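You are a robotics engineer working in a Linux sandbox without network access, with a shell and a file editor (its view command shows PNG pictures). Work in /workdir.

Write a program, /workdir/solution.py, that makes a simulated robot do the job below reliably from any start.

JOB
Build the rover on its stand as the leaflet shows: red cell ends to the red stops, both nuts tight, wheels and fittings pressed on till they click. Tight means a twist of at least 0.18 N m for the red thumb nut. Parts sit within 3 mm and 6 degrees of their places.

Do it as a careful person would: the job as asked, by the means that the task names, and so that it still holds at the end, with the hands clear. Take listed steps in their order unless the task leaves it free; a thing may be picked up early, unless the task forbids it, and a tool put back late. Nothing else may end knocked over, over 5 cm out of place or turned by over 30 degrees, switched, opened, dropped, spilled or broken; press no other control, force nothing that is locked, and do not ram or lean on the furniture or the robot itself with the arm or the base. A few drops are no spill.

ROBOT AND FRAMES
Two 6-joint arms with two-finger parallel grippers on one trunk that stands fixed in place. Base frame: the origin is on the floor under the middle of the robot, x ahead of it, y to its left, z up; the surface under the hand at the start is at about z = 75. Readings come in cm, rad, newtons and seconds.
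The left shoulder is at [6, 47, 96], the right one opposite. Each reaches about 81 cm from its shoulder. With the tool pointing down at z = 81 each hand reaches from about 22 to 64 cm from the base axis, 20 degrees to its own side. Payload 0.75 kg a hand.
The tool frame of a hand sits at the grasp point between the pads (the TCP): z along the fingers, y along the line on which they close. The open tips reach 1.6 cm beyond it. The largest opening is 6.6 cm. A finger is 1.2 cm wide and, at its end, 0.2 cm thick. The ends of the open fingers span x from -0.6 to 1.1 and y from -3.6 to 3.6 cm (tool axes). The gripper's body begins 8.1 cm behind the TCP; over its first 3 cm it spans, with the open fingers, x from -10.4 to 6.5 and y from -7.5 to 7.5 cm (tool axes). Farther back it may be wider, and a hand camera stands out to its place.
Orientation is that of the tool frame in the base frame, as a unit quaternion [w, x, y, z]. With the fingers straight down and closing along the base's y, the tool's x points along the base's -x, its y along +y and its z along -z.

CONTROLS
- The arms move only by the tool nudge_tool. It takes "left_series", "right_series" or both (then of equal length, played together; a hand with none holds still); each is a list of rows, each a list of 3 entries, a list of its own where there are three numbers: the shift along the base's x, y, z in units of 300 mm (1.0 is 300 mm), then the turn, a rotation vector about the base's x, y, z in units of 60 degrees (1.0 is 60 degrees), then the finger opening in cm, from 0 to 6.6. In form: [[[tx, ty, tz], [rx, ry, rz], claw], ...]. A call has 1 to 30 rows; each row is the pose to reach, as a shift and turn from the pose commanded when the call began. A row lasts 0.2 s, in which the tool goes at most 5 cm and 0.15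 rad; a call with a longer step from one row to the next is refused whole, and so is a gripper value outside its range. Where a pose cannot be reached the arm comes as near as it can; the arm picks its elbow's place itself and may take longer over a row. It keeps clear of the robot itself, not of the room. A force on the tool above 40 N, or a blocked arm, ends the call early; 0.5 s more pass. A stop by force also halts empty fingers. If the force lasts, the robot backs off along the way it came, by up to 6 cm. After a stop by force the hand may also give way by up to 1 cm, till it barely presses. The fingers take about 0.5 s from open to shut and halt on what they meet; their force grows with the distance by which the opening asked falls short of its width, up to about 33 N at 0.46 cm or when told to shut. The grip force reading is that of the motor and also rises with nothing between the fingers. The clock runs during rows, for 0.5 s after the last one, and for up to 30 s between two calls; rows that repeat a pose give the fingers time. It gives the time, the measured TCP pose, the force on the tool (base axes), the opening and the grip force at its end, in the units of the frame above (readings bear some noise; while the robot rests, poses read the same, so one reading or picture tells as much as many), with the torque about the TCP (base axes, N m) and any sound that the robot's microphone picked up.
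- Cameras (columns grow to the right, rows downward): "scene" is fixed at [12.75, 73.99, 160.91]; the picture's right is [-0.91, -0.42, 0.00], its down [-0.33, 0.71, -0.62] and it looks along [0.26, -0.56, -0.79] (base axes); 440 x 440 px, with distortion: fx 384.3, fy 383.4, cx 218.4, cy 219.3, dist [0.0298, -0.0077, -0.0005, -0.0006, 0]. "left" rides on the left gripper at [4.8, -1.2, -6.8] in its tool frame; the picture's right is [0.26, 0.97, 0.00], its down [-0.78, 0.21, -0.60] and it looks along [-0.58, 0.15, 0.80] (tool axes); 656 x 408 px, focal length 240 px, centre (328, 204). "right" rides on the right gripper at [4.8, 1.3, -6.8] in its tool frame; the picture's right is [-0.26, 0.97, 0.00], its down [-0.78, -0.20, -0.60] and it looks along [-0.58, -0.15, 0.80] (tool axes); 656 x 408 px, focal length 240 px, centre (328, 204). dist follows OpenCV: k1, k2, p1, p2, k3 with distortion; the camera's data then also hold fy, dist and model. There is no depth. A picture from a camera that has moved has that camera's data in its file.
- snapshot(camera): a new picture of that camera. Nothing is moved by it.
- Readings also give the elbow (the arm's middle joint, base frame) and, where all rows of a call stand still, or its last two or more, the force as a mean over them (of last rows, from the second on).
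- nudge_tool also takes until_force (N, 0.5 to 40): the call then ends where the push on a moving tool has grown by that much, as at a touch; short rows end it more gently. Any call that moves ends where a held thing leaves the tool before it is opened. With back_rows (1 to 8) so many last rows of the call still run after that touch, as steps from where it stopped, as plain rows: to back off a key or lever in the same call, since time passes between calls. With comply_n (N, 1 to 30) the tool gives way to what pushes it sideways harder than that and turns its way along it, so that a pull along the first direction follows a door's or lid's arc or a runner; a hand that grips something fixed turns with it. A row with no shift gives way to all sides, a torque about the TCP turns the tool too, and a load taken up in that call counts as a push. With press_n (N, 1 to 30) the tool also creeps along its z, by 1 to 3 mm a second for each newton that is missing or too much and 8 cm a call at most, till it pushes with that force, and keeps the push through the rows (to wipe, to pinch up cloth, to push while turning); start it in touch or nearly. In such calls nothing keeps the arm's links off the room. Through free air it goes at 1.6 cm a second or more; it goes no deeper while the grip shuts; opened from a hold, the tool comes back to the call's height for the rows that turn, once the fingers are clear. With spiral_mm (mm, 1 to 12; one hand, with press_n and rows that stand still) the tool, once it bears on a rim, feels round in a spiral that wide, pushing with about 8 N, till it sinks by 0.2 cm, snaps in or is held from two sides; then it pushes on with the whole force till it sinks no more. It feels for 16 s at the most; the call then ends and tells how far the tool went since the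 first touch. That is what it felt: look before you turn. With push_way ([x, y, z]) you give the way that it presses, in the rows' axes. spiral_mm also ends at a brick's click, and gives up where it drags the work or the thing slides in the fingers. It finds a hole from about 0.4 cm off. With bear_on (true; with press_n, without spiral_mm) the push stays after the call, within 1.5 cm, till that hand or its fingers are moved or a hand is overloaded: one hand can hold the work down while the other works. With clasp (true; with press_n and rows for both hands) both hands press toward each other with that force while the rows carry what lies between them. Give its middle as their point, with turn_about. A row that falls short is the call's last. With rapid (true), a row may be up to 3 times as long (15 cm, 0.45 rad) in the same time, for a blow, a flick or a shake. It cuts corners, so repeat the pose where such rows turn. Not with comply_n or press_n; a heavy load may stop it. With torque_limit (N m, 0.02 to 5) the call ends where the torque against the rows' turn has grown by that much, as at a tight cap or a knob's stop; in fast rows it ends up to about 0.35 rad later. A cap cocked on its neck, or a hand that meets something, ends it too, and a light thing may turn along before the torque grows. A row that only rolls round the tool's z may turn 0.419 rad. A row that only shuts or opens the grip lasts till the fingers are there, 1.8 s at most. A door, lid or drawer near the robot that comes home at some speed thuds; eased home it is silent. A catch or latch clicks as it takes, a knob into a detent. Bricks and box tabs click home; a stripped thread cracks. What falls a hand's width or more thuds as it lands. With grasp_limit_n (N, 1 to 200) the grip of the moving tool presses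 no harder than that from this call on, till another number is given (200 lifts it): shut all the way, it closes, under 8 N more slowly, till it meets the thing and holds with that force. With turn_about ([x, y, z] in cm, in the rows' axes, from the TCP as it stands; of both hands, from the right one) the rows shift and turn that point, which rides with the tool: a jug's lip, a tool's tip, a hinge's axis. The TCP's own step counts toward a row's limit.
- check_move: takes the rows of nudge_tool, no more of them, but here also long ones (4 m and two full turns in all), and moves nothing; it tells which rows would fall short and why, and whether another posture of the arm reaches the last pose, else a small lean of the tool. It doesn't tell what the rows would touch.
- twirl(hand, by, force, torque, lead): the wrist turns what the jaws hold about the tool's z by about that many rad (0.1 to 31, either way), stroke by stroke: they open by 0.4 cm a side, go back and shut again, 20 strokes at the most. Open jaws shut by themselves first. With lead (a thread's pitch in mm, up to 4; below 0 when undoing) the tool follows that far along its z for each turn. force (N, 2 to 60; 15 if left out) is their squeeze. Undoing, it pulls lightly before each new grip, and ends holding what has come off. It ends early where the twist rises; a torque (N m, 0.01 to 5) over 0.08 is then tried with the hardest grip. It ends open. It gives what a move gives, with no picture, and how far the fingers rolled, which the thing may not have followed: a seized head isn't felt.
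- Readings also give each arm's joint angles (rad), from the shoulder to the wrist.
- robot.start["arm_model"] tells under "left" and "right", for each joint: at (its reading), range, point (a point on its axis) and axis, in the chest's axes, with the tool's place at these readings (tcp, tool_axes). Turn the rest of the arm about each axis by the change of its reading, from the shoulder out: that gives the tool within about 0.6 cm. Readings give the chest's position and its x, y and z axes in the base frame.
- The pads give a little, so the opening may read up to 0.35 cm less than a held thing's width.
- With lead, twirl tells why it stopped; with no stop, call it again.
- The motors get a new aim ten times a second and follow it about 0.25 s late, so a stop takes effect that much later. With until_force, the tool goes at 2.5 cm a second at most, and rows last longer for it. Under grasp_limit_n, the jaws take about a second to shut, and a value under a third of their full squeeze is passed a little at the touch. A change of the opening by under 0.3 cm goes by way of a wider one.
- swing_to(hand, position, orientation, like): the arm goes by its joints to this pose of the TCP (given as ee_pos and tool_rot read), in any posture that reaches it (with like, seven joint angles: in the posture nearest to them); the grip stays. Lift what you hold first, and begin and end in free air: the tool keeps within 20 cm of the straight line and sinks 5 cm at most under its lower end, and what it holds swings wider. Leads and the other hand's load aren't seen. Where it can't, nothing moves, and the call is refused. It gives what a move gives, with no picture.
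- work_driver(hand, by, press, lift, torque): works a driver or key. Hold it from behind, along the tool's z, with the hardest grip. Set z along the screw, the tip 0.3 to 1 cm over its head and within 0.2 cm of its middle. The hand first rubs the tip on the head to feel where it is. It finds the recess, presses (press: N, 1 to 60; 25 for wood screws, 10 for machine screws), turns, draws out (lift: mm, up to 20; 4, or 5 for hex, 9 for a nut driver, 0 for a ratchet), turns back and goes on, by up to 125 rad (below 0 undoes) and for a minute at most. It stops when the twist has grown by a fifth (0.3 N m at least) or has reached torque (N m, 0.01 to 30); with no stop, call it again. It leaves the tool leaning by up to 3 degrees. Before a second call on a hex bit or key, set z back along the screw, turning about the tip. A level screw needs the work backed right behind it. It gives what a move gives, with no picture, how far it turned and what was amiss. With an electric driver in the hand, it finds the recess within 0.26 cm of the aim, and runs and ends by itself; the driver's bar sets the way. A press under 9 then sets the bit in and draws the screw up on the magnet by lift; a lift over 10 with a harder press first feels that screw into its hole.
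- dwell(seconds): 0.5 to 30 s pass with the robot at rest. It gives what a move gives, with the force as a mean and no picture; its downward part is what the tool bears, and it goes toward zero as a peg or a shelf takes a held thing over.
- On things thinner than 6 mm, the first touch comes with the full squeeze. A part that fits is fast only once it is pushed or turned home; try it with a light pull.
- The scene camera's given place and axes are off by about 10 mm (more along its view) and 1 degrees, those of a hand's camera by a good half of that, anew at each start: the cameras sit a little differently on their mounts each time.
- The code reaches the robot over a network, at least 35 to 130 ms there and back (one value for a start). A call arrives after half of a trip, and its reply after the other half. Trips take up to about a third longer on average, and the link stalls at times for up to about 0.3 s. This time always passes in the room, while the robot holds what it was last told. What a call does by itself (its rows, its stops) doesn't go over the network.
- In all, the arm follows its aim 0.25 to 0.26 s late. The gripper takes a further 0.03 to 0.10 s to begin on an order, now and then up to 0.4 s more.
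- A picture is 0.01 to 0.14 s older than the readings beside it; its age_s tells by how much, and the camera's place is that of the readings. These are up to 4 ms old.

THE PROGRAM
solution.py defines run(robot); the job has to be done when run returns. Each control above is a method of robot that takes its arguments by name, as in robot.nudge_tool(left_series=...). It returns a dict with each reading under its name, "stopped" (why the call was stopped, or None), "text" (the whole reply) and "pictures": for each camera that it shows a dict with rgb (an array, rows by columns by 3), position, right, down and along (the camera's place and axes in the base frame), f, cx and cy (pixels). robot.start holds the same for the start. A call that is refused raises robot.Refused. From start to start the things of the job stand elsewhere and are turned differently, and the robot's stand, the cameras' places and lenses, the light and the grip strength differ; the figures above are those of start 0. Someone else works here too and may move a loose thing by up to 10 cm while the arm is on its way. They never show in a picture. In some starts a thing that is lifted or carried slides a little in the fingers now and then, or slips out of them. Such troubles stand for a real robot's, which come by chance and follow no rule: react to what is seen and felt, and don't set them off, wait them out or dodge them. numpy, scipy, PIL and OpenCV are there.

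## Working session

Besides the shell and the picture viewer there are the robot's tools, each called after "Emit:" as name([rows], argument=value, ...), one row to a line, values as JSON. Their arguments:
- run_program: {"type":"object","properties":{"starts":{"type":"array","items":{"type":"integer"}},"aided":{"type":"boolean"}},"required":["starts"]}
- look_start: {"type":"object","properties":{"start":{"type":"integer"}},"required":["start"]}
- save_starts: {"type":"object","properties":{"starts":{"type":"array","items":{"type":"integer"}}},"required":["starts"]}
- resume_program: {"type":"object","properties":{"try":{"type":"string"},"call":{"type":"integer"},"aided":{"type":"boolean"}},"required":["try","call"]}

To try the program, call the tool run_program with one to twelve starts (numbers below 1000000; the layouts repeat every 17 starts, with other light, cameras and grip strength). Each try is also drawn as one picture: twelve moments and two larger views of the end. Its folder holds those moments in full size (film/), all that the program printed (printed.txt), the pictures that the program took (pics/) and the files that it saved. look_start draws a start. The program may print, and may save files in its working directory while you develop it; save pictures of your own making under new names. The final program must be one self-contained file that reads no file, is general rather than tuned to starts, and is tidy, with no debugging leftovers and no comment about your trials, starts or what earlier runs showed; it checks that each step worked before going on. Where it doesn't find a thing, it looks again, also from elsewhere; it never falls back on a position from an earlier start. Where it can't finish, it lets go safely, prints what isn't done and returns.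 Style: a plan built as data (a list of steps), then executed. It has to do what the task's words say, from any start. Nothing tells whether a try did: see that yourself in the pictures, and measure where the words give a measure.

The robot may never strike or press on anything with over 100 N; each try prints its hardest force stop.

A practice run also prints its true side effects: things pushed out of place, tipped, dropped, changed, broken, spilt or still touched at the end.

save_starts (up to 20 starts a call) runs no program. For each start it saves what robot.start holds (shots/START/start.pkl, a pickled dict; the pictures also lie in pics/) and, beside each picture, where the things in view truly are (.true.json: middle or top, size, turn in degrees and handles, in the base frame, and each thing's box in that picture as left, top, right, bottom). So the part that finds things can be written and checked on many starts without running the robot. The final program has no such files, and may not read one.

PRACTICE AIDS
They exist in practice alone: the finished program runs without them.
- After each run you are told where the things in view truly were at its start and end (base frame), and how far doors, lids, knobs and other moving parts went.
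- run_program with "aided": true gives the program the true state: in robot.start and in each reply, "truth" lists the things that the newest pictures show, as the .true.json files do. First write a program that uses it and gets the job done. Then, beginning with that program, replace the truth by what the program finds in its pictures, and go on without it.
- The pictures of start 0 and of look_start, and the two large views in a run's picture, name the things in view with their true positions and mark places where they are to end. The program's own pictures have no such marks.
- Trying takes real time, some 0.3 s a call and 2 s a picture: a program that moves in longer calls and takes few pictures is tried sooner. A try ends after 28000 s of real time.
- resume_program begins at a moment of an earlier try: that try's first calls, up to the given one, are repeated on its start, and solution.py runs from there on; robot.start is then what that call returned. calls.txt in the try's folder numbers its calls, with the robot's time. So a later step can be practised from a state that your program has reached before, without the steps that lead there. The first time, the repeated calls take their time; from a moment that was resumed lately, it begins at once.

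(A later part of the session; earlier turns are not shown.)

```bash
cd /workdir && ls && wc -l src/*.py dev/*.py
```

```text
dev
g
leaf0.png
leaf1.png
leaf2.png
pics
runs
sc_a.png
sc_b.png
shots
solution.py
src
start0
sv
v.png
v2.png
   255 src/a_geometry.py
   144 src/b_parts.py
   320 src/c_vision.py
    81 src/d_robot.py
   371 src/e_world.py
   116 src/f_arm.py
   136 src/g_planner.py
   305 src/h_skills.py
   102 src/i_plan.py
    37 dev/armerr.py
    54 dev/base0.py
     7 dev/build.py
    10 dev/crop.py
     6 dev/dry.py
    44 dev/fing.py
    13 dev/geo.py
    70 dev/hooks.py
    32 dev/m_chassis.py
    61 dev/m_parts.py
    28 dev/m_small.py
    14 dev/mont.py
    14 dev/oracle_q.py
    22 dev/show.py
    64 dev/sim.py
    40 dev/stub.py
    37 dev/survey_test.py
    13 dev/sv.py
    15 dev/t1.py
    83 dev/tools.py
    11 dev/zoom.py
  2505 total
```

```bash
cd /workdir && cat src/a_geometry.py src/b_parts.py
```

```text
"""Builds the toy rover on its stand with two arms and their hand cameras.

Lengths are in cm and angles in rad; poses are 4 x 4 matrices.
"""
import functools
import itertools

import cv2
import numpy as np
from scipy.spatial import ConvexHull, cKDTree
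from scipy.spatial.transform import Rotation

cv2.setNumThreads(1)
PI = np.pi
DEG = PI / 180
TABLE = 75.0
UP = np.array([0, 0, 1.0])
AREA = (20, 80), (-50, 92)


# ---------------------------------------------------------------- poses

def turn(vector):
    return cv2.Rodrigues(np.array(vector, float))[0]


def turn_vector(matrix):
    return Rotation.from_matrix(matrix).as_rotvec()


def pose(place=(0, 0, 0), axes=None):
    out = np.eye(4)
    out[:3, 3] = place
    if axes is not None:
        out[:3, :3] = axes
    return out


def shift(x=0.0, y=0.0, z=0.0):
    return pose((x, y, z))


def rot_x(angle):
    c, s = np.cos(angle), np.sin(angle)
    return np.array([[1, 0, 0, 0], [0, c, -s, 0], [0, s, c, 0], [0, 0, 0, 1.0]])


def rot_y(angle):
    c, s = np.cos(angle), np.sin(angle)
    return np.array([[c, 0, s, 0], [0, 1, 0, 0], [-s, 0, c, 0], [0, 0, 0, 1.0]])


def rot_z(angle):
    c, s = np.cos(angle), np.sin(angle)
    return np.array([[c, -s, 0, 0], [s, c, 0, 0], [0, 0, 1, 0], [0, 0, 0, 1.0]])


def inv(a):
    return pose(-a[:3, :3].T @ a[:3, 3], a[:3, :3].T)


def carry(a, points):
    return np.asarray(points, float) @ a[:3, :3].T + a[:3, 3]


def unit(v):
    v = np.asarray(v, float)
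    return v / (np.linalg.norm(v, axis=-1, keepdims=True) + 1e-12)


def norm(v):
    return float(np.linalg.norm(v))


def ramp(value, low, high):
    return np.clip((value - low) / (high - low), 0, 1)


def wrap(angle):
    return (angle + PI) % (2 * PI) - PI


def moved(a, step):
    """The pose shifted by step[:3] and turned about its own origin by step[3:], in outer axes."""
    return pose(a[:3, 3] + step[:3], turn(step[3:]) @ a[:3, :3])


def step_between(a, b):
    return np.r_[b[:3, 3] - a[:3, 3], turn_vector(b[:3, :3] @ a[:3, :3].T)]


def between(a, b, stride, twist):
    """Poses on the straight way from a to b, with b but without a."""
    step = step_between(a, b)
    count = int(max(norm(step[:3]) / stride, norm(step[3:]) / twist)) + 1
    return np.array([moved(a, step * (k + 1) / count) for k in range(count)])


def turn_onto(a, b):
    """The smallest rotation that takes direction a to direction b."""
    cross = np.cross(a, b)
    if norm(cross) < 1e-9 and np.dot(a, b) < 0:
        return turn(PI * unit(np.cross(a, np.roll(a, 1) + 0.1)))
    return turn(unit(cross) * np.arctan2(norm(cross), np.dot(a, b)))


def nearest_spin(a, b):
    """Pose a, turned about its own z axis to be as like b as it can."""
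    own = a[:3, :3].T @ b[:3, :3]
    return a @ rot_z(np.arctan2(own[1, 0] - own[0, 1], own[0, 0] + own[1, 1]))


def heading(a):
    return float(np.arctan2(a[1, 0], a[0, 0]))


# ---------------------------------------------------------------- solids

# Hue in degrees, its tolerance, and the least saturation of the coloured materials.
HUES = {"orange": (18, 11, 0.5), "red": (1, 11, 0.35), "blue": (214, 18, 0.35), "teal": (172, 14, 0.35),
        "green": (138, 25, 0.25), "yellow": (44, 11, 0.4), "wood": (33, 10, 0.3)}
GREY = np.array([139.0, 138.0, 130.0])
MATERIALS = list(HUES) + ["black", "slate", "white", "metal", "steel", "faint", "open"]
CODE = {name: i for i, name in enumerate(MATERIALS)}
OPEN = CODE["open"]
# How surely a material differs from whatever lies behind it.
DISTINCT = np.array([0.8] * len(HUES) + [0.7, 0.3] + [0.0] * 5)


class Solid:
    """A convex body of one material; holes are convex bodies cut out of it."""

    def __init__(self, corners, material, holes=()):
        self.corners = np.array(corners, float)
        self.material = material
        self.holes = list(holes)
        hull = ConvexHull(self.corners)
        same = np.abs(hull.equations[:, None] - hull.equations[None]).max(2) < 1e-6
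        first, face = np.unique(same.argmax(1), return_inverse=True)
        self.planes = hull.equations[first]
        edges = [(*np.delete(hull.simplices[i], k), face[i], face[j])
                 for i, row in enumerate(hull.neighbors) for k, j in enumerate(row)
                 if j > i and face[i] != face[j]]
        self.edges = np.array(edges)
        self.sharp = (self.planes[self.edges[:, 2], :3] * self.planes[self.edges[:, 3], :3]).sum(1) < 0.8
        self.centre = (self.corners.min(0) + self.corners.max(0)) / 2
        self.radius = np.linalg.norm(self.corners - self.centre, axis=1).max()

    def at(self, where):
        out = object.__new__(Solid)
        out.__dict__.update(self.__dict__)
        out.corners, out.centre = carry(where, self.corners), carry(where, self.centre)
        normals = self.planes[:, :3] @ where[:3, :3].T
        out.planes = np.c_[normals, self.planes[:, 3] - normals @ where[:3, 3]]
        out.holes = [hole.at(where) for hole in self.holes]
        return out

    def span(self, eye, rays):
        """Where rays enter and leave, and through which planes."""
        slope = rays @ self.planes[:, :3].T
        reach = -(self.planes[:, :3] @ eye + self.planes[:, 3]) / np.where(slope == 0, 1e-12, slope)
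        enter, leave = np.where(slope < 0, reach, -np.inf), np.where(slope >= 0, reach, np.inf)
        return enter.max(1), leave.min(1), enter.argmax(1), leave.argmin(1)

    def distance(self, points):
        """A lower bound of the distance to points; negative inside."""
        return (points @ self.planes[:, :3].T + self.planes[:, 3]).max(-1)

    def outlines(self, eye, cut=False):
        """End points of the sharp edges and of the contours seen from the eye."""
        facing = self.planes[:, :3] @ eye + self.planes[:, 3] > 0
        a, b = facing[self.edges[:, 2]], facing[self.edges[:, 3]]
        keep = self.sharp if cut else (self.sharp & (a | b)) | (a != b)
        return self.corners[self.edges[keep, :2]]


def box(xs, ys, zs, material, holes=()):
    return Solid(list(itertools.product(xs, ys, zs)), material, holes)


def lathe(profile, material, x=0.0, y=0.0, holes=()):
    """A round body about a line along z, from (height, radius) pairs."""
    count = 24 if max(r for _, r in profile) > 0.58 else 12
    angles = (np.arange(count) + 0.5) * 2 * PI / count
    grow = 1 + (PI / count) ** 2 / 3
    return Solid([(x + grow * r * np.cos(a), y + grow * r * np.sin(a), z) for z, r in profile for a in angles],
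                 material, holes)


def rod(zs, radius, material, x=0.0, y=0.0, holes=()):
    return lathe([(z, radius) for z in zs], material, x, y, holes)


def slab(xs, ys, zs, corner, material, holes=()):
    """A plate with rounded corners."""
    middles = [(xs[1] - corner, ys[1] - corner), (xs[0] + corner, ys[1] - corner),
               (xs[0] + corner, ys[0] + corner), (xs[1] - corner, ys[0] + corner)]
    return Solid([(x + corner * np.cos(a), y + corner * np.sin(a), z)
                  for k, (x, y) in enumerate(middles) for a in (k + np.arange(5) / 4) * PI / 2 for z in zs],
                 material, holes)


def placed(solids, where):
    return [solid.at(where) for solid in solids]


def thinned(points, spacing):
    """Indices of one point in each cube of a grid."""
    return np.sort(np.unique(np.floor(points / spacing + 0.37), axis=0, return_index=True)[1])


def skin(solids, spacing):
    """Points all over the outside of some solids, edges first, with their normals and materials."""
    random, found = np.random.default_rng(0), []
    for i, solid in enumerate(solids):
        hull = ConvexHull(solid.corners)
        faces = solid.corners[hull.simplices]
        areas = np.linalg.norm(np.cross(faces[:, 1] - faces[:, 0], faces[:, 2] - faces[:, 0]), axis=1) / 2
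        face = random.choice(len(faces), int(5 * areas.sum() / spacing ** 2) + 20, p=areas / areas.sum())
        shares = random.dirichlet(np.ones(3), len(face))
        on_edge = np.arange(len(face)) % 3 == 0
        shares[on_edge] = random.dirichlet(np.full(3, 0.08), on_edge.sum())
        points = np.einsum("nk,nkj->nj", shares, faces[face])
        keep = np.ones(len(points), bool)
        for other in solid.holes + solids[:i] + solids[i + 1:]:
            keep &= other.distance(points) > 0.005
        found.append(np.c_[points, hull.equations[face, :3], np.full(len(face), CODE[solid.material]), on_edge][keep])
    found = np.concatenate(found)
    found = found[np.argsort(-found[:, 7], kind="stable")]
    return found[:, :3], found[:, 3:6], found[:, 6].astype(int)


def cast(solids, eye, rays):
    """For each unit ray the distance to the first solid, that solid's index (or -1) and its normal."""
    depth, index, normal = np.full(len(rays), np.inf), np.full(len(rays), -1), np.zeros((len(rays), 3))
    if not solids:
        return depth, index, normal
    offsets = np.array([s.centre for s in solids]) - eye
    clear = (offsets ** 2).sum(1) - np.array([s.radius for s in solids]) ** 2
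    near = (offsets @ rays.T > np.sqrt(np.maximum(clear, 0))[:, None]) | (clear < 0)[:, None]
    for i, solid in enumerate(solids):
        which = np.flatnonzero(near[i])
        if not len(which):
            continue
        enter, leave, plane, _ = solid.span(eye, rays[which])
        facing = solid.planes[plane, :3]
        for hole in solid.holes:
            start, end, _, wall = hole.span(eye, rays[which])
            through = (start <= enter + 1e-6) & (enter < end)
            enter = np.where(through, end, enter)
            facing = np.where(through[:, None], -hole.planes[wall, :3], facing)
        hit = (enter < leave - 1e-5) & (enter > 0) & (enter < depth[which])
        which = which[hit]
        depth[which], index[which], normal[which] = enter[hit], i, facing[hit]
    return depth, index, normal


# ---------------------------------------------------------------- the things on the table

SIGNS = (1, -1)
LYING = rot_y(PI / 2)


def guide(xs, ys, zs, material, lead_x=0.0, lead_y=0.0):
    """A wall whose first x and y faces are bevelled at the top."""
    top = (xs[0] + np.sign(xs[1] - xs[0]) * lead_x, xs[1]), (ys[0] + np.sign(ys[1] - ys[0]) * lead_y, ys[1])
    return Solid([*itertools.product(xs, ys, (zs[0], zs[1] - 0.18)), *itertools.product(*top, zs[1:])], material)


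def stand_shape():
    pins = [lathe([(0, 0.375), (0.6, 0.375), (0.9, 0.22)], "metal", 0, 2.2 * s) for s in SIGNS]
    return [slab((-7.5, 7.5), (-5, 5), (-2.7, -1.76), 0.15, "slate"),
            slab((-5.53, 5.53), (-4.21, 4.21), (-1.76, 0), 0.1, "wood"), *pins]


def chassis_shape():
    holes = [rod((0, 0.4), 0.43, "open", 0, 2.2 * s) for s in SIGNS]
    solids = [slab((-9.49, 11.4), (-5.8, 5.8), (0, 0.4), 1.0, "orange", holes)]
    for a in SIGNS:
        solids += [box((9.22 * a, 9.5 * a), (-4, 4), (0.4, 2.92), "orange"),
                   rod((0.4, 2.95), 0.7, "orange", 0, 4.7 * a), rod((2.95, 3.92), 0.29, "metal", 0, 4.7 * a),
                   lathe([(0.4, 0.3), (1.3, 0.3), (1.56, 0.15)], "orange", 10.5, 2.8 * a),
                   box((6.2 * a - 1.33, 6.2 * a + 1.33), (-0.19, 0.19), (0.4, 1.6), "orange")]
        for b in SIGNS:
            solids.append(guide((2 * a - 1.23, 2 * a + 1.23), (3.35 * b, 3.68 * b), (0.4, 2.1),
                                "red" if a == b else "black", lead_y=0.12))
            for c in SIGNS:
                xs = (6.2 * a + 1.33 * c, 6.2 * a + 1.65 * c)
                solids += [guide(xs, (0.19 * b, b), (0.4, 2.1), "orange", 0.12),
                           guide(xs, (4.6 * b, 5.56 * b), (0.4, 2.1), "orange", 0.12),
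                           guide((6.2 * a + 0.41 * c, xs[1]), (5.56 * b, 5.8 * b), (0.4, 2.12), "orange", 0.12, 0.12),
                           guide((2 * a + 0.98 * c, 2 * a + 1.23 * c), (2.41 * b, 3.35 * b), (0.4, 1.46), "black", 0.1)]
    return solids


def motor_shape():
    return [rod((0, 0.42), 1.18, "black"), rod((0.42, 3.1), 1.22, "metal"), rod((3.1, 5.2), 1.25, "steel"),
            rod((5.2, 5.42), 0.38, "steel"), rod((5.42, 6.8), 0.28, "metal")]


def cell_shape():
    return [rod((0, 5.45), 0.9, "teal"), rod((5.45, 6.39), 0.9, "red"), rod((6.39, 6.5), 0.42, "metal")]


def bumper_shape():
    holes = [rod((0, 1.36), 0.32, "open", 0, 2.8 * s) for s in SIGNS]
    lamps = [rod((0.81, 1.02), 0.42, "yellow").at(shift(0, 0.8 * s, 2.15) @ LYING) for s in SIGNS]
    return [slab((-0.8, 0.9), (-4.8, 4.8), (0, 1.36), 0.4, "white", holes),
            box((-0.63, 0.81), (-1.58, 1.58), (1.36, 2.7), "white"),
            box((0.9, 1.35), (-4.74, 4.74), (0.13, 1.33), "black"), *lamps]


def deck_shape():
    holes = [rod((0, 0.3), 0.34, "open", 0, 4.7 * s) for s in SIGNS]
    headers = [box((-7.62, -3.22), (1.73 * s, 2.31 * s), (0.3, 1.08), "black") for s in SIGNS]
    return [slab((-9.5, 9.5), (-5.6, 5.6), (0, 0.3), 1.0, "blue", holes), *headers,
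            rod((0.3, 2.84), 1.28, "blue", 2.4, 0, [rod((1.64, 2.84), 0.85, "open", 2.4, 0)]),
            box((7.39, 8.81), (-1.07, 1.07), (0.3, 1.2), "slate"),
            rod((0.3, 1.45), 0.69, "yellow", -8.27, 4.5, [rod((0.3, 1.45), 0.43, "open", -8.27, 4.5)])]


def nut_shape():
    return [rod((0.62, 1.6), 1.25, "red", holes=[rod((0.62, 1.6), 0.32, "open")]), rod((0, 0.62), 0.8, "red")]


def sensor_shape():
    eyes = [rod((-0.46, 0.74), 0.8, "metal").at(shift(0, 1.32 * s, 2.15) @ LYING) for s in SIGNS]
    return [box((-0.62, -0.46), (-2.25, 2.25), (1.1, 3.2), "blue"), box((-0.6, 0.55), (-0.9, 0.9), (0.72, 1.1), "black"),
            box((-0.03, 0.03), (-0.71, 0.71), (0, 0.72), "yellow"), *eyes]


def board_shape():
    solids = [box((-3, 3), (-2.4, 2.4), (1.11, 1.27), "green"), box((-3, -1.6), (-0.62, 0.62), (1.27, 2.2), "metal"),
              box((-0.1, 1.28), (-0.69, 0.69), (1.27, 1.38), "black"), rod((1.27, 1.89), 0.3, "slate", 2.19, 0.82),
              box((2.03, 2.28), (-1.13, -0.43), (1.27, 1.56), "metal")]
    for s in SIGNS:
        solids += [box((-2.03, 2.03), (1.76 * s, 2.22 * s), (1.27, 1.84), "black"),
                   box((-2.03, 2.03), (1.87 * s, 2.13 * s), (0.7, 1.11), "black"),
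                   box((-1.95, 1.95), (1.97 * s, 2.03 * s), (0, 0.7), "faint")]
    return solids


def antenna_shape():
    return [rod((0, 1.0), 0.38, "faint"), rod((1.0, 3.6), 0.58, "black"),
            lathe([(3.6, 0.41), (8.7, 0.31), (8.9, 0.17)], "black")]


def lidar_shape():
    return [rod((0, 0.95), 0.8, "white"), rod((0.95, 2.23), 2.38, "white"), rod((2.23, 3.0), 2.2, "slate"),
            lathe([(3.0, 2.38), (3.48, 2.38), (3.8, 2.14)], "white")]


def wheel_shape():
    return [rod((0, 1.2), 0.77, "yellow"), rod((1.2, 3.41), 2.22, "yellow"),
            lathe([(1.22, 2.65), (1.48, 2.94), (3.1, 2.94), (3.39, 2.65)], "black")]


class Kind:
    """A sort of thing. Its key material draws the eye; downs are the sides it can lie on, the usual one first."""

    def __init__(self, name, count, solids, key, clarity, downs, is_round=False, raised=0.2, flatness=(0.5, 5)):
        self.name, self.count, self.solids, self.key, self.round = name, count, solids, CODE[key], is_round
        self.raised, self.flatness, self.clarity = raised, flatness, clarity
        corners = np.concatenate([solid.corners for solid in solids])
        self.low, self.high = corners.min(0), corners.max(0)
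        self.middle, self.size = (self.low + self.high) / 2, norm(self.high - self.low) / 2
        self.hull = Solid(corners[ConvexHull(corners).vertices], "open")
        self.points, self.normals, self.materials = skin(solids, max(0.3, self.size / 28))
        self.sample = thinned(self.points + 50 * self.materials[:, None], self.size / 14)
        self.fine, self.coarse = (self.points[thinned(self.points, spacing)] for spacing in (0.4, 1.3))
        biggest = max(solids, key=lambda solid: solid.radius)
        self.pivot = {"chassis": np.zeros(3), "motor": np.array([0, 0, 2.6]), "cell": self.middle}.get(name, biggest.centre)
        self.rests = []
        for down in downs:
            lying = pose(axes=turn_onto(unit(down), [0, 0, -1]))
            self.rests.append(shift(z=-carry(lying, corners)[:, 2].min()) @ lying)

    def twins(self, where):
        """The pose turned end for end, if that looks much the same."""
        if self.round and abs(where[2, 2]) > 0.9 or self.name == "stand":
            return []
        pivot = carry(where, self.pivot)
        return [pose(pivot) @ rot_z(PI) @ pose(-pivot) @ where]


UNDER, OVER, FRONT, BACK, FLANK = (0, 0, -1), (0, 0, 1), (1, 0, 0), (-1, 0, 0), (0, 1, 0)
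STAND = Kind("stand", 1, stand_shape(), "wood", 0.69, [UNDER], raised=0, flatness=(0.05, 0.2))
CHASSIS = Kind("chassis", 1, chassis_shape(), "orange", 0.54, [UNDER, OVER], raised=0.4, flatness=(0.3, 1))
DECK = Kind("deck", 1, deck_shape(), "blue", 0.54, [UNDER, OVER], raised=0.9)
WHEEL = Kind("wheel", 4, wheel_shape(), "black", 0.67, [FRONT, OVER, (0.5, 0, -1)], True, 0.4, (0.3, 3))
CELL = Kind("cell", 2, cell_shape(), "teal", 0.5, [FRONT, UNDER], True, 0.4, (0.3, 3))
MOTOR = Kind("motor", 4, motor_shape(), "metal", 0.66, [FRONT, UNDER], True, 0.4, (0.3, 3))
BOARD = Kind("board", 1, board_shape(), "green", 0.54, [UNDER, OVER])
NUT = Kind("nut", 2, nut_shape(), "red", 0.77, [UNDER, OVER, FRONT], True)
BUMPER = Kind("bumper", 1, bumper_shape(), "black", 0.52, [UNDER, BACK, FRONT, OVER], raised=0.4)
LIDAR = Kind("lidar", 1, lidar_shape(), "white", 0.64, [UNDER, OVER, FRONT], True)
SENSOR = Kind("sensor", 1, sensor_shape(), "blue", 0.46, [FRONT, BACK, UNDER, OVER, FLANK])
ANTENNA = Kind("antenna", 1, antenna_shape(), "black", 0.76, [UNDER, FRONT], True, 0.4)
KIT = STAND, CHASSIS, DECK, WHEEL, CELL, MOTOR, BOARD, NUT, BUMPER, LIDAR, SENSOR, ANTENNA
```

```bash
cd /workdir && cat src/d_robot.py src/e_world.py
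```

```text
# ---------------------------------------------------------------- the robot's build

LOWEST = np.array([-3.054, -1.815, 0.035, -3.054, -1.833, -3.054])
HIGHEST = np.array([3.054, 1.222, 3.107, 3.054, 2.199, 3.054])
UPPER_ARM, FOREARM, WRIST = np.array([5.955, 0, 30.0]), 30.0, 19.97
CRANK = np.arctan2(UPPER_ARM[0], UPPER_ARM[2])
WIDEST, TIP = 6.6, np.array([0.28, 0, 1.6])
DOWN = np.diag([-1.0, 1, -1, 1])


class Linkage:
    """The joints of one arm."""

    def __init__(self, side):
        self.sign = -1 if side == "left" else 1
        self.shoulder = np.array([6, -47.0 * self.sign, 96])

    def frames(self, q):
        """The frames of the six joints and of the tool."""
        s = self.sign
        out = [pose(self.shoulder) @ rot_z(s * q[0])]
        for link in (rot_y(q[1]), pose(UPPER_ARM) @ rot_y(q[2]), shift(z=FOREARM) @ rot_z(s * q[3]),
                     rot_y(q[4]), rot_z(s * q[5]), shift(z=WRIST)):
            out.append(out[-1] @ link)
        return np.array(out)

    def tool(self, q):
        return self.frames(q)[6]

    def jacobian(self, q):
        frames = self.frames(q)
        axes = frames[np.arange(6), :3, [2, 1, 1, 2, 1, 2]] * np.array([self.sign, 1, 1, self.sign, 1, self.sign])[:, None]
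        return np.r_[np.cross(axes, frames[6, :3, 3] - frames[:6, :3, 3]).T, axes.T]

    def joints(self, tools):
        """Joint angles for one or many tool poses; the elbow is straight for those out of reach."""
        wrist = tools[..., :3, 3] - WRIST * tools[..., :3, 2] - self.shoulder
        swing, out, up = np.arctan2(wrist[..., 1], wrist[..., 0]), np.hypot(wrist[..., 0], wrist[..., 1]), wrist[..., 2]
        upper = norm(UPPER_ARM)
        elbow = np.arccos(np.clip((out ** 2 + up ** 2 - upper ** 2 - FOREARM ** 2) / (2 * upper * FOREARM), -1, 1))
        lift = np.arctan2(out, up) - np.arctan2(FOREARM * np.sin(elbow), upper + FOREARM * np.cos(elbow))
        c, s, cp, sp = np.cos(swing), np.sin(swing), np.cos(lift + elbow), np.sin(lift + elbow)
        forearm = np.stack([np.stack(row, -1) for row in ((c * cp, s * cp, -sp), (-s, c, 0 * c), (c * sp, s * sp, cp))], -2)
        hand = forearm @ tools[..., :3, :3]
        return np.stack([self.sign * swing, lift - CRANK, elbow + CRANK,
                         self.sign * np.arctan2(hand[..., 1, 2], hand[..., 0, 2]),
                         np.arccos(np.clip(hand[..., 2, 2], -1, 1)),
                         self.sign * np.arctan2(hand[..., 2, 1], -hand[..., 2, 0])], -1)


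def strain(q):
    """How awkward postures are; infinite near a joint's stop, a straight elbow or a straight wrist."""
    room = np.minimum(q - LOWEST, HIGHEST - q).min(-1)
    elbow, wrist = q[..., 2] - CRANK, q[..., 4]
    cost = 2 * ramp(elbow, 0.9, 0.3) ** 2 + ramp(wrist, 0.7, 0.2) ** 2 + ramp(room, 0.4, 0.1) ** 2
    return np.where((room > 0.1) & (elbow > 0.3) & (wrist > 0.2), cost, np.inf)


def finger(side, gap, zs):
    """The piece of a finger between two heights along the tool."""
    corners = []
    for z in zs:
        back = TIP[2] - z
        corners += [(x, side * (gap / 2 + y), z) for x in (-0.22 - 0.359 * back, 0.79 + 0.193 * back)
                    for y in (0.098 * back, 0.1 + 0.456 * back)]
    return Solid(corners, "black")


def fingers(gap, zs=(TIP[2], -4.6)):
    return [finger(s, gap, zs) for s in SIGNS]


def knuckles(gap):
    return [box((-3.2, 2.5), (s * (gap / 2 + 0.4), s * (gap / 2 + 3.1)), (-8.1, -4.4), "black") for s in SIGNS]


# Crossbar, counterpart of the camera, camera and wrist.
HAND_BODY = [box((-3.2, 3.0), (-7.5, 7.5), (-12, -8.1), "black"), box((-10.4, -3), (-2.4, 2.4), (-13.3, -8.1), "black"),
             box((3, 6.5), (-2.7, 2.7), (-10, -5.4), "black"), box((-4, 4), (-4, 4), (-23, -12), "black")]


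# ---------------------------------------------------------------- what is known, and how well

def lever(offset):
    """Turns a step about one point into the same step about the point that lies offset from it."""
    x, y, z = offset
    out = np.eye(6)
    out[:3, 3:] = [[0, z, -y], [-z, 0, x], [y, -x, 0]]
    return out


def both(axes):
    return np.kron(np.eye(2), axes[:3, :3])


class Filter:
    """A Kalman filter over the errors of all frames: the arms, their cameras and the things."""

    def __init__(self):
        self.covariance, self.frames = np.zeros((0, 0)), []

    def enrol(self, frame, covariance):
        old = len(self.covariance)
        self.covariance = np.pad(self.covariance, (0, len(covariance)))
        self.covariance[old:, old:] = covariance
        self.frames.append(frame)
        return slice(old, len(self.covariance))

    def rewrite(self, slot, slopes, noise):
        """Makes the errors in a slot a linear function of the present errors, plus noise."""
        rows = slopes @ self.covariance
        own = rows @ slopes.T + noise
        self.covariance[slot], self.covariance[:, slot] = rows, rows.T
        self.covariance[slot, slot] = own

    def correct(self, slopes, information, pull):
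        shared = self.covariance @ slopes.T
        gain = shared @ np.linalg.inv(np.eye(len(slopes)) + information @ slopes @ shared)
        self.covariance -= gain @ information @ shared.T
        self.covariance = (self.covariance + self.covariance.T) / 2
        change = gain @ pull
        for frame in self.frames:
            frame.adjust(change[frame.slot])


class Frame:
    """An estimated pose that rides on a parent frame, or stands in the room if it has none."""

    def __init__(self, estimator, parent, local, covariance):
        self.filter, self.parent, self.local = estimator, parent, local
        self.slot = estimator.enrol(self, covariance)

    @property
    def pose(self):
        return self.local if self.parent is None else self.parent.pose @ self.local

    def adjust(self, change):
        self.local = moved(self.local, change)

    def slopes(self, about):
        """The frame's step about a point, for unit errors in the filter."""
        if self.parent is None:
            out, axes = np.zeros((6, len(self.filter.covariance))), np.eye(4)
        else:
            out, axes = self.parent.slopes(about), self.parent.pose
        out[:, self.slot] += lever(about - self.pose[:3, 3]) @ both(axes)
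        return out

    def doubt(self, other, about=None):
        """Slopes and covariance of this frame's step as seen from another."""
        about = self.pose[:3, 3] if about is None else about
        slopes = self.slopes(about) - (0 if other is None else other.slopes(about))
        return slopes, slopes @ self.filter.covariance @ slopes.T

    def attach(self, parent, noise):
        """Lets the frame ride on another from now on; the noise is in base axes."""
        outer = np.eye(4) if parent is None else parent.pose
        axes = both(outer).T
        self.filter.rewrite(self.slot, axes @ self.doubt(parent)[0], axes @ noise @ axes.T)
        self.parent, self.local = parent, inv(outer) @ self.pose

    def loosen(self, noise):
        """Lets the frame have moved by some amount, given in base axes."""
        axes = np.eye(6) if self.parent is None else both(self.parent.pose).T
        self.filter.covariance[self.slot, self.slot] += axes @ noise @ axes.T

    def reset(self, parent, local, covariance):
        self.parent, self.local = parent, local
        self.filter.rewrite(self.slot, np.zeros((6, len(self.filter.covariance))), covariance)

    def measure(self, other, found, guess, covariance, floor):
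        """Takes in a fit, made from a guess with that covariance, whose own error is at least floor."""
        pull = found.information @ step_between(self.pose, found.pose) + np.linalg.solve(covariance, step_between(guess, found.pose))
        damping = np.linalg.inv(np.eye(6) + found.information @ floor)
        self.filter.correct(self.doubt(other)[0], damping @ found.information, damping @ pull)


class ToolFrame(Frame):
    """The true pose of a tool: its reading, corrected for the joints' offsets and a small local error."""

    OFFSETS, WOBBLE = np.eye(6) * (1.7 * DEG) ** 2, spread(0.08, 0.25)

    def __init__(self, estimator, linkage):
        self.filter, self.linkage, self.parent = estimator, linkage, None
        self.offsets, self.wobble, self.joints, self.read, self.local = np.zeros(6), np.zeros(6), None, None, None
        self.slot = estimator.enrol(self, np.kron(np.diag([1, 0]), self.OFFSETS) + np.kron(np.diag([0, 1]), self.WOBBLE))

    def take(self, joints, place):
        if self.joints is not None:
            travel = np.abs(joints - self.joints).max()
            kept = np.exp(-travel / 0.5 - 0.02 * (travel > 0.0025))
            slopes = np.zeros((6, len(self.filter.covariance)))
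            slot = slice(self.slot.start + 6, self.slot.stop)
            slopes[:, slot] = kept * np.eye(6)
            self.filter.rewrite(slot, slopes, (1 - kept ** 2) * self.WOBBLE)
            self.wobble = kept * self.wobble
        self.read = pose(place, self.linkage.tool(joints)[:3, :3])
        exact = self.linkage.joints(self.read)
        self.joints = exact if np.abs(exact - joints).max() < 0.01 else joints
        self.adjust(np.zeros(12))

    def adjust(self, change):
        self.offsets, self.wobble = self.offsets + change[:6], self.wobble + change[6:]
        if self.joints is not None:
            bent = self.linkage.tool(self.joints + self.offsets) @ inv(self.linkage.tool(self.joints))
            self.local = moved(bent @ self.read, self.wobble)

    def joints_for(self, tools):
        """The joint readings at which the tool truly has some poses."""
        tools = np.array(tools)
        tools[..., :3, 3] -= self.wobble[:3]
        tools[..., :3, :3] = turn(-self.wobble[3:]) @ tools[..., :3, :3]
        return self.linkage.joints(tools) - self.offsets

    def pose_at(self, joints):
        return moved(self.linkage.tool(joints + self.offsets), self.wobble)

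    def slopes(self, about):
        out = np.zeros((6, len(self.filter.covariance)))
        out[:, self.slot] = lever(about - self.local[:3, 3]) @ np.c_[self.linkage.jacobian(self.joints + self.offsets), np.eye(6)]
        return out


class Thing(Frame):
    def __init__(self, estimator, kind):
        super().__init__(estimator, None, np.eye(4), np.eye(6))
        self.kind, self.credit, self.seen_in, self.taken, self.fitted = kind, 0.0, None, False, False

    @property
    def middle(self):
        return carry(self.pose, self.kind.middle)

    def solids(self):
        return placed(self.kind.solids, self.pose)

    def spin(self, toward):
        """Turns the frame as near to some pose as the thing's symmetry allows."""
        own = inv(self.pose) @ toward
        angle = np.arctan2(own[1, 0] - own[0, 1], own[0, 0] + own[1, 1])
        self.local = self.local @ rot_z(angle if self.kind.round else PI * round(angle / PI))

    def might_be(self, where, seen_from):
        offset = carry(where, self.kind.middle) - self.middle
        covariance = self.doubt(seen_from, self.middle)[1][:3, :3] + 0.4 ** 2 * np.eye(3)
        axes = [2] if self.kind.round else [0, 1, 2]
        alike = (np.abs if self.kind is STAND else np.array)((where[:3, axes] * self.pose[:3, axes]).sum(0))
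        return offset @ np.linalg.solve(covariance, offset) < 16 and alike.min() > 0.9


class Candidate:
    """A fit of some kind of thing in one view."""

    def __init__(self, quality, found, guess, covariance, camera):
        self.quality, self.found, self.guess, self.covariance, self.camera = quality, found, guess, covariance, camera

    def seen_from(self, camera):
        """Fit, guess and covariance for a newer estimate of the camera's pose."""
        since = camera @ inv(self.camera)
        axes, old = both(since), self.found
        found = Fit(since @ old.pose, old.score, old.count, axes @ old.information @ axes.T)
        return found, since @ self.guess, axes @ self.covariance @ axes.T


class Eye:
    """A hand's tool frame and the camera that rides on it."""

    MOUNT = spread([0.35, 0.3, 0.6], 0.45)

    def __init__(self, estimator, side, reply):
        self.side, self.linkage = side, Linkage(side)
        self.tool = ToolFrame(estimator, self.linkage)
        self.take(reply)
        picture = reply["pictures"][side]
        axes = Rotation.from_matrix(np.array([picture[k] for k in ("right", "down", "along")]).T).as_matrix()
        self.lens = Frame(estimator, self.tool, inv(self.tool.read) @ pose(picture["position"], axes), self.MOUNT)
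        self.greys, self.calibrations = [], 0

    def take(self, reply):
        self.tool.take(np.delete(reply[self.side + "_joint angles"], 2), reply[self.side + "_ee_pos"])
        self.gap = reply[self.side + "_finger_gap"]

    def aim(self, view):
        """Gives a view the newest estimate of where it was taken from."""
        view.camera = self.lens.pose
        view.blockers = placed(fingers(self.gap) + knuckles(self.gap), self.tool.pose)

    def view(self, picture):
        pixels = picture["rgb"][::4, ::4].reshape(-1, 3).astype(float)
        pale = pixels[(pixels.max(1) > 70) & (pixels.min(1) > 0.65 * pixels.max(1))]
        if len(pale) > 500 and len(self.greys) < 12:
            self.greys.append(np.median(pale, 0))
        view = View(picture, self.lens.pose, GREY / np.median(self.greys or [GREY], 0))
        self.aim(view)
        view.block(view.blockers)
        return view

    def calibrate(self, view):
        """Finds the camera's place on the hand from the outline of the fingers."""
        view.camera, view.blockers = self.lens.pose, []
        tool = self.tool.pose
        covariance = 1.5 * self.tool.doubt(self.lens)[1] + spread(0.03, 0.1)
        ends = fingers(self.gap, (TIP[2], -2.2))
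        guesses = [moved(tool, np.linalg.cholesky(covariance) @ offset)
                   for offset in np.random.default_rng(0).normal(size=(4, 6)) * [[0], [.7], [.7], [.7]]]
        found, guess = max(((fit([view], ends, guess, covariance, rounds=4, riders=fingers(self.gap, (-2.2, -6))), guess)
                            for guess in guesses), key=lambda pair: pair[0].score)
        if found.score > 0.62:
            self.tool.measure(self.lens, found, guess, covariance, spread([0.04, 0.03, 0.08], 0.4))
        self.aim(view)
        view.block(view.blockers)
        return found.score


def sight_errors(camera, kind, where, quality):
    """The least error of a thing's pose as found in one picture."""
    middle = carry(where, kind.middle)
    way = middle - camera[:3, 3]
    across = 0.3 * norm(way) / 240 / min(quality, 1) ** 2.5
    floor = spread(across, 1.5 * across / kind.size / DEG)
    floor[:3, :3] += np.outer(way, way) * (across / kind.size) ** 2
    arm = lever(where[:3, 3] - middle)
    return arm @ floor @ arm.T


class World:
    """The things that were found, and how pictures bear on them."""

    def __init__(self):
        self.filter, self.things, self.hints = Filter(), [], []

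    def of(self, kind):
        return [thing for thing in self.things if thing.kind is kind]

    def in_front(self, view, middle, size, without=None, seen_in=None):
        """The solids of the things that may hide a ball; with seen_in, only of things seen in that view."""
        eye, out = view.camera[:3, 3], []
        way, distance = unit(middle - eye), norm(middle - eye)
        for thing in self.things:
            offset = thing.middle - eye
            along = offset @ way
            if thing is not without and seen_in in (None, thing.seen_in) and along - thing.kind.size < distance + size \
                    and norm(offset - along * way) < thing.kind.size + size * max(along, 0) / distance + 0.5:
                out += thing.solids()
        return out

    def observe(self, eye, view, thing, slack=None, least=0.62):
        """Measures a thing where it is believed to be: True if seen, False if not there, None if out of sight."""
        eye.aim(view)
        kind, where = thing.kind, thing.pose
        if (thing.middle - view.camera[:3, 3]) @ view.camera[:3, 2] < 1:
            return None
        others = self.in_front(view, thing.middle, kind.size, thing)
        share = filling(view, kind, where, others)[1]
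        covariance = 3 * thing.doubt(eye.lens)[1] + spread(0.04, 0.4) + (0 if slack is None else slack)
        sideways = view.camera[:3, :2].T @ thing.doubt(eye.lens, thing.middle)[1][:3, :3] @ view.camera[:3, :2]
        if share < 0.15 or np.sqrt(np.trace(sideways)) > 0.05 * norm(thing.middle - view.camera[:3, 3]):
            return None
        found = fit([view], kind.solids, where, covariance, others)
        quality = found.score * filling(view, kind, found.pose, others)[0] / kind.clarity
        self.last = found, quality, share
        if found.count < 25 or quality < least:
            return False if share > 0.5 else None
        if slack is not None:
            thing.loosen(slack)
        thing.measure(eye.lens, found, where, covariance, sight_errors(view.camera, kind, where, quality * share ** 0.3))
        thing.credit, thing.seen_in = thing.credit + quality * share, view
        return True

    def check_ends(self, eye, view, thing):
        """Turns a thing end for end if the picture suits that better."""
        eye.aim(view)
        kind, covariance = thing.kind, spread(0.25, 3)
        others, found = self.in_front(view, thing.middle, kind.size, thing), []
        for guess in [thing.pose] + kind.twins(thing.pose):
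            result = fit([view], kind.solids, guess, covariance, others)
            quality = result.score * filling(view, kind, result.pose, others)[0] / kind.clarity
            found.append(Candidate(quality, result, guess, covariance, view.camera))
        if found[-1].quality > found[0].quality + 0.04:
            self.adopt(eye, view, thing, found[-1], True)

    def candidates(self, eye, view, kind, rests, wanted, without=None):
        """Fits of a kind of thing that lies somewhere in view, the best first."""
        eye.aim(view)
        out, camera = [], view.camera[:3, 3]
        taken = view.cover([s for thing in self.things if thing.seen_in is view for s in thing.solids()])
        for rest in rests:
            guesses = scan(view, kind, rest, wanted, taken, 2 + kind.count)
            for guess in guesses + [other for guess in guesses[:kind.count + 1] for other in kind.twins(guess)]:
                middle = carry(guess, kind.middle)
                others = self.in_front(view, middle, kind.size, without, view)
                if filling(view, kind, guess, others)[1] < 0.4:
                    continue
                own = eye.lens.doubt(None, middle)[1]
                way = (middle - camera) / (camera[2] - middle[2]) * np.sqrt(own[2, 2] + 0.3)
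                covariance = spread(0.3 + 0.03 * kind.size, (2.5, 2.5, 7))
                covariance[:3, :3] += np.outer(way, way)
                covariance[3:5, 3:5] += own[3:5, 3:5]
                arm = lever(guess[:3, 3] - middle)
                covariance = arm @ covariance @ arm.T
                for depth in (0, -1.2, 1.2) if norm(way) * kind.size > 8 else (0,):
                    start = pose(depth * way) @ guess
                    found = fit([view], kind.solids, start, covariance, others, rounds=4, tries=2500)
                    fill, share = filling(view, kind, found.pose, others)
                    if found.count >= 20 and share > (0.5 if kind.size > 8 else 0.65):
                        quality = found.score * fill / kind.clarity * min(1, 0.5 + 0.7 * share)
                        out.append(Candidate(quality, found, start, covariance, view.camera))
        return sorted(out, key=lambda candidate: -candidate.quality)

    def overlapping(self, kind, where):
        """The known things that fill some of the room which such a thing would take."""
        apart = [norm(thing.middle - carry(where, kind.middle)) for thing in self.things]
        return [thing for thing, distance in zip(self.things, apart) if distance < 1.7 or distance < thing.kind.size + kind.size
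                and (thing.kind.hull.distance(carry(inv(thing.pose) @ where, kind.coarse)) < 0.3).mean() > 0.3]

    def adopt(self, eye, view, thing, candidate, afresh):
        """Measures a thing by a candidate; afresh forgets all but that it lies on the table or on a tray."""
        eye.aim(view)
        found, guess, covariance = candidate.seen_from(view.camera)
        kind = thing.kind
        if afresh:
            height, lean = kind.flatness
            rest = max(kind.rests, key=lambda rest: rest[2, :3] @ guess[2, :3])
            level = pose(carry(found.pose, kind.middle), turn_onto(found.pose[:3, :3] @ rest[2, :3], UP) @ found.pose[:3, :3])
            level[2, 3] = TABLE + kind.raised + carry(rest, kind.middle)[2]
            thing.reset(None, level @ pose(-kind.middle), spread((20, 20, height), (lean, lean, 40)))
            thing.credit = 0
        elif kind.round or kind is STAND:
            thing.spin(found.pose)
        floor = sight_errors(view.camera, kind, found.pose, 0.85 * candidate.quality)
        thing.measure(eye.lens, found, guess, covariance, floor)
        thing.credit, thing.seen_in = thing.credit + candidate.quality, view

    def discover(self, eye, view, kind, rests):
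        """Takes in the things of a kind that a view shows and that weren't yet seen in it."""
        for candidate in self.candidates(eye, view, kind, rests, lambda cells: cells[:, 0] > 0):
            eye.aim(view)
            where = candidate.seen_from(view.camera)[0].pose
            rivals = self.overlapping(kind, where)
            if any(rival.seen_in is view for rival in rivals):
                continue
            if candidate.quality < 0.76:
                if candidate.quality > 0.4:
                    self.hints.append((candidate.quality, kind, where))
                continue
            same = [thing for thing in self.of(kind) if thing.seen_in is not view and thing.might_be(where, eye.lens)]
            if len(same) == 1:
                self.adopt(eye, view, same[0], candidate, False)
            elif not same and all(rival.credit < candidate.quality * (3 if rival.kind is kind else 1) for rival in rivals):
                self.things = [thing for thing in self.things if thing not in rivals] + [Thing(self.filter, kind)]
                self.adopt(eye, view, self.things[-1], candidate, True)
```

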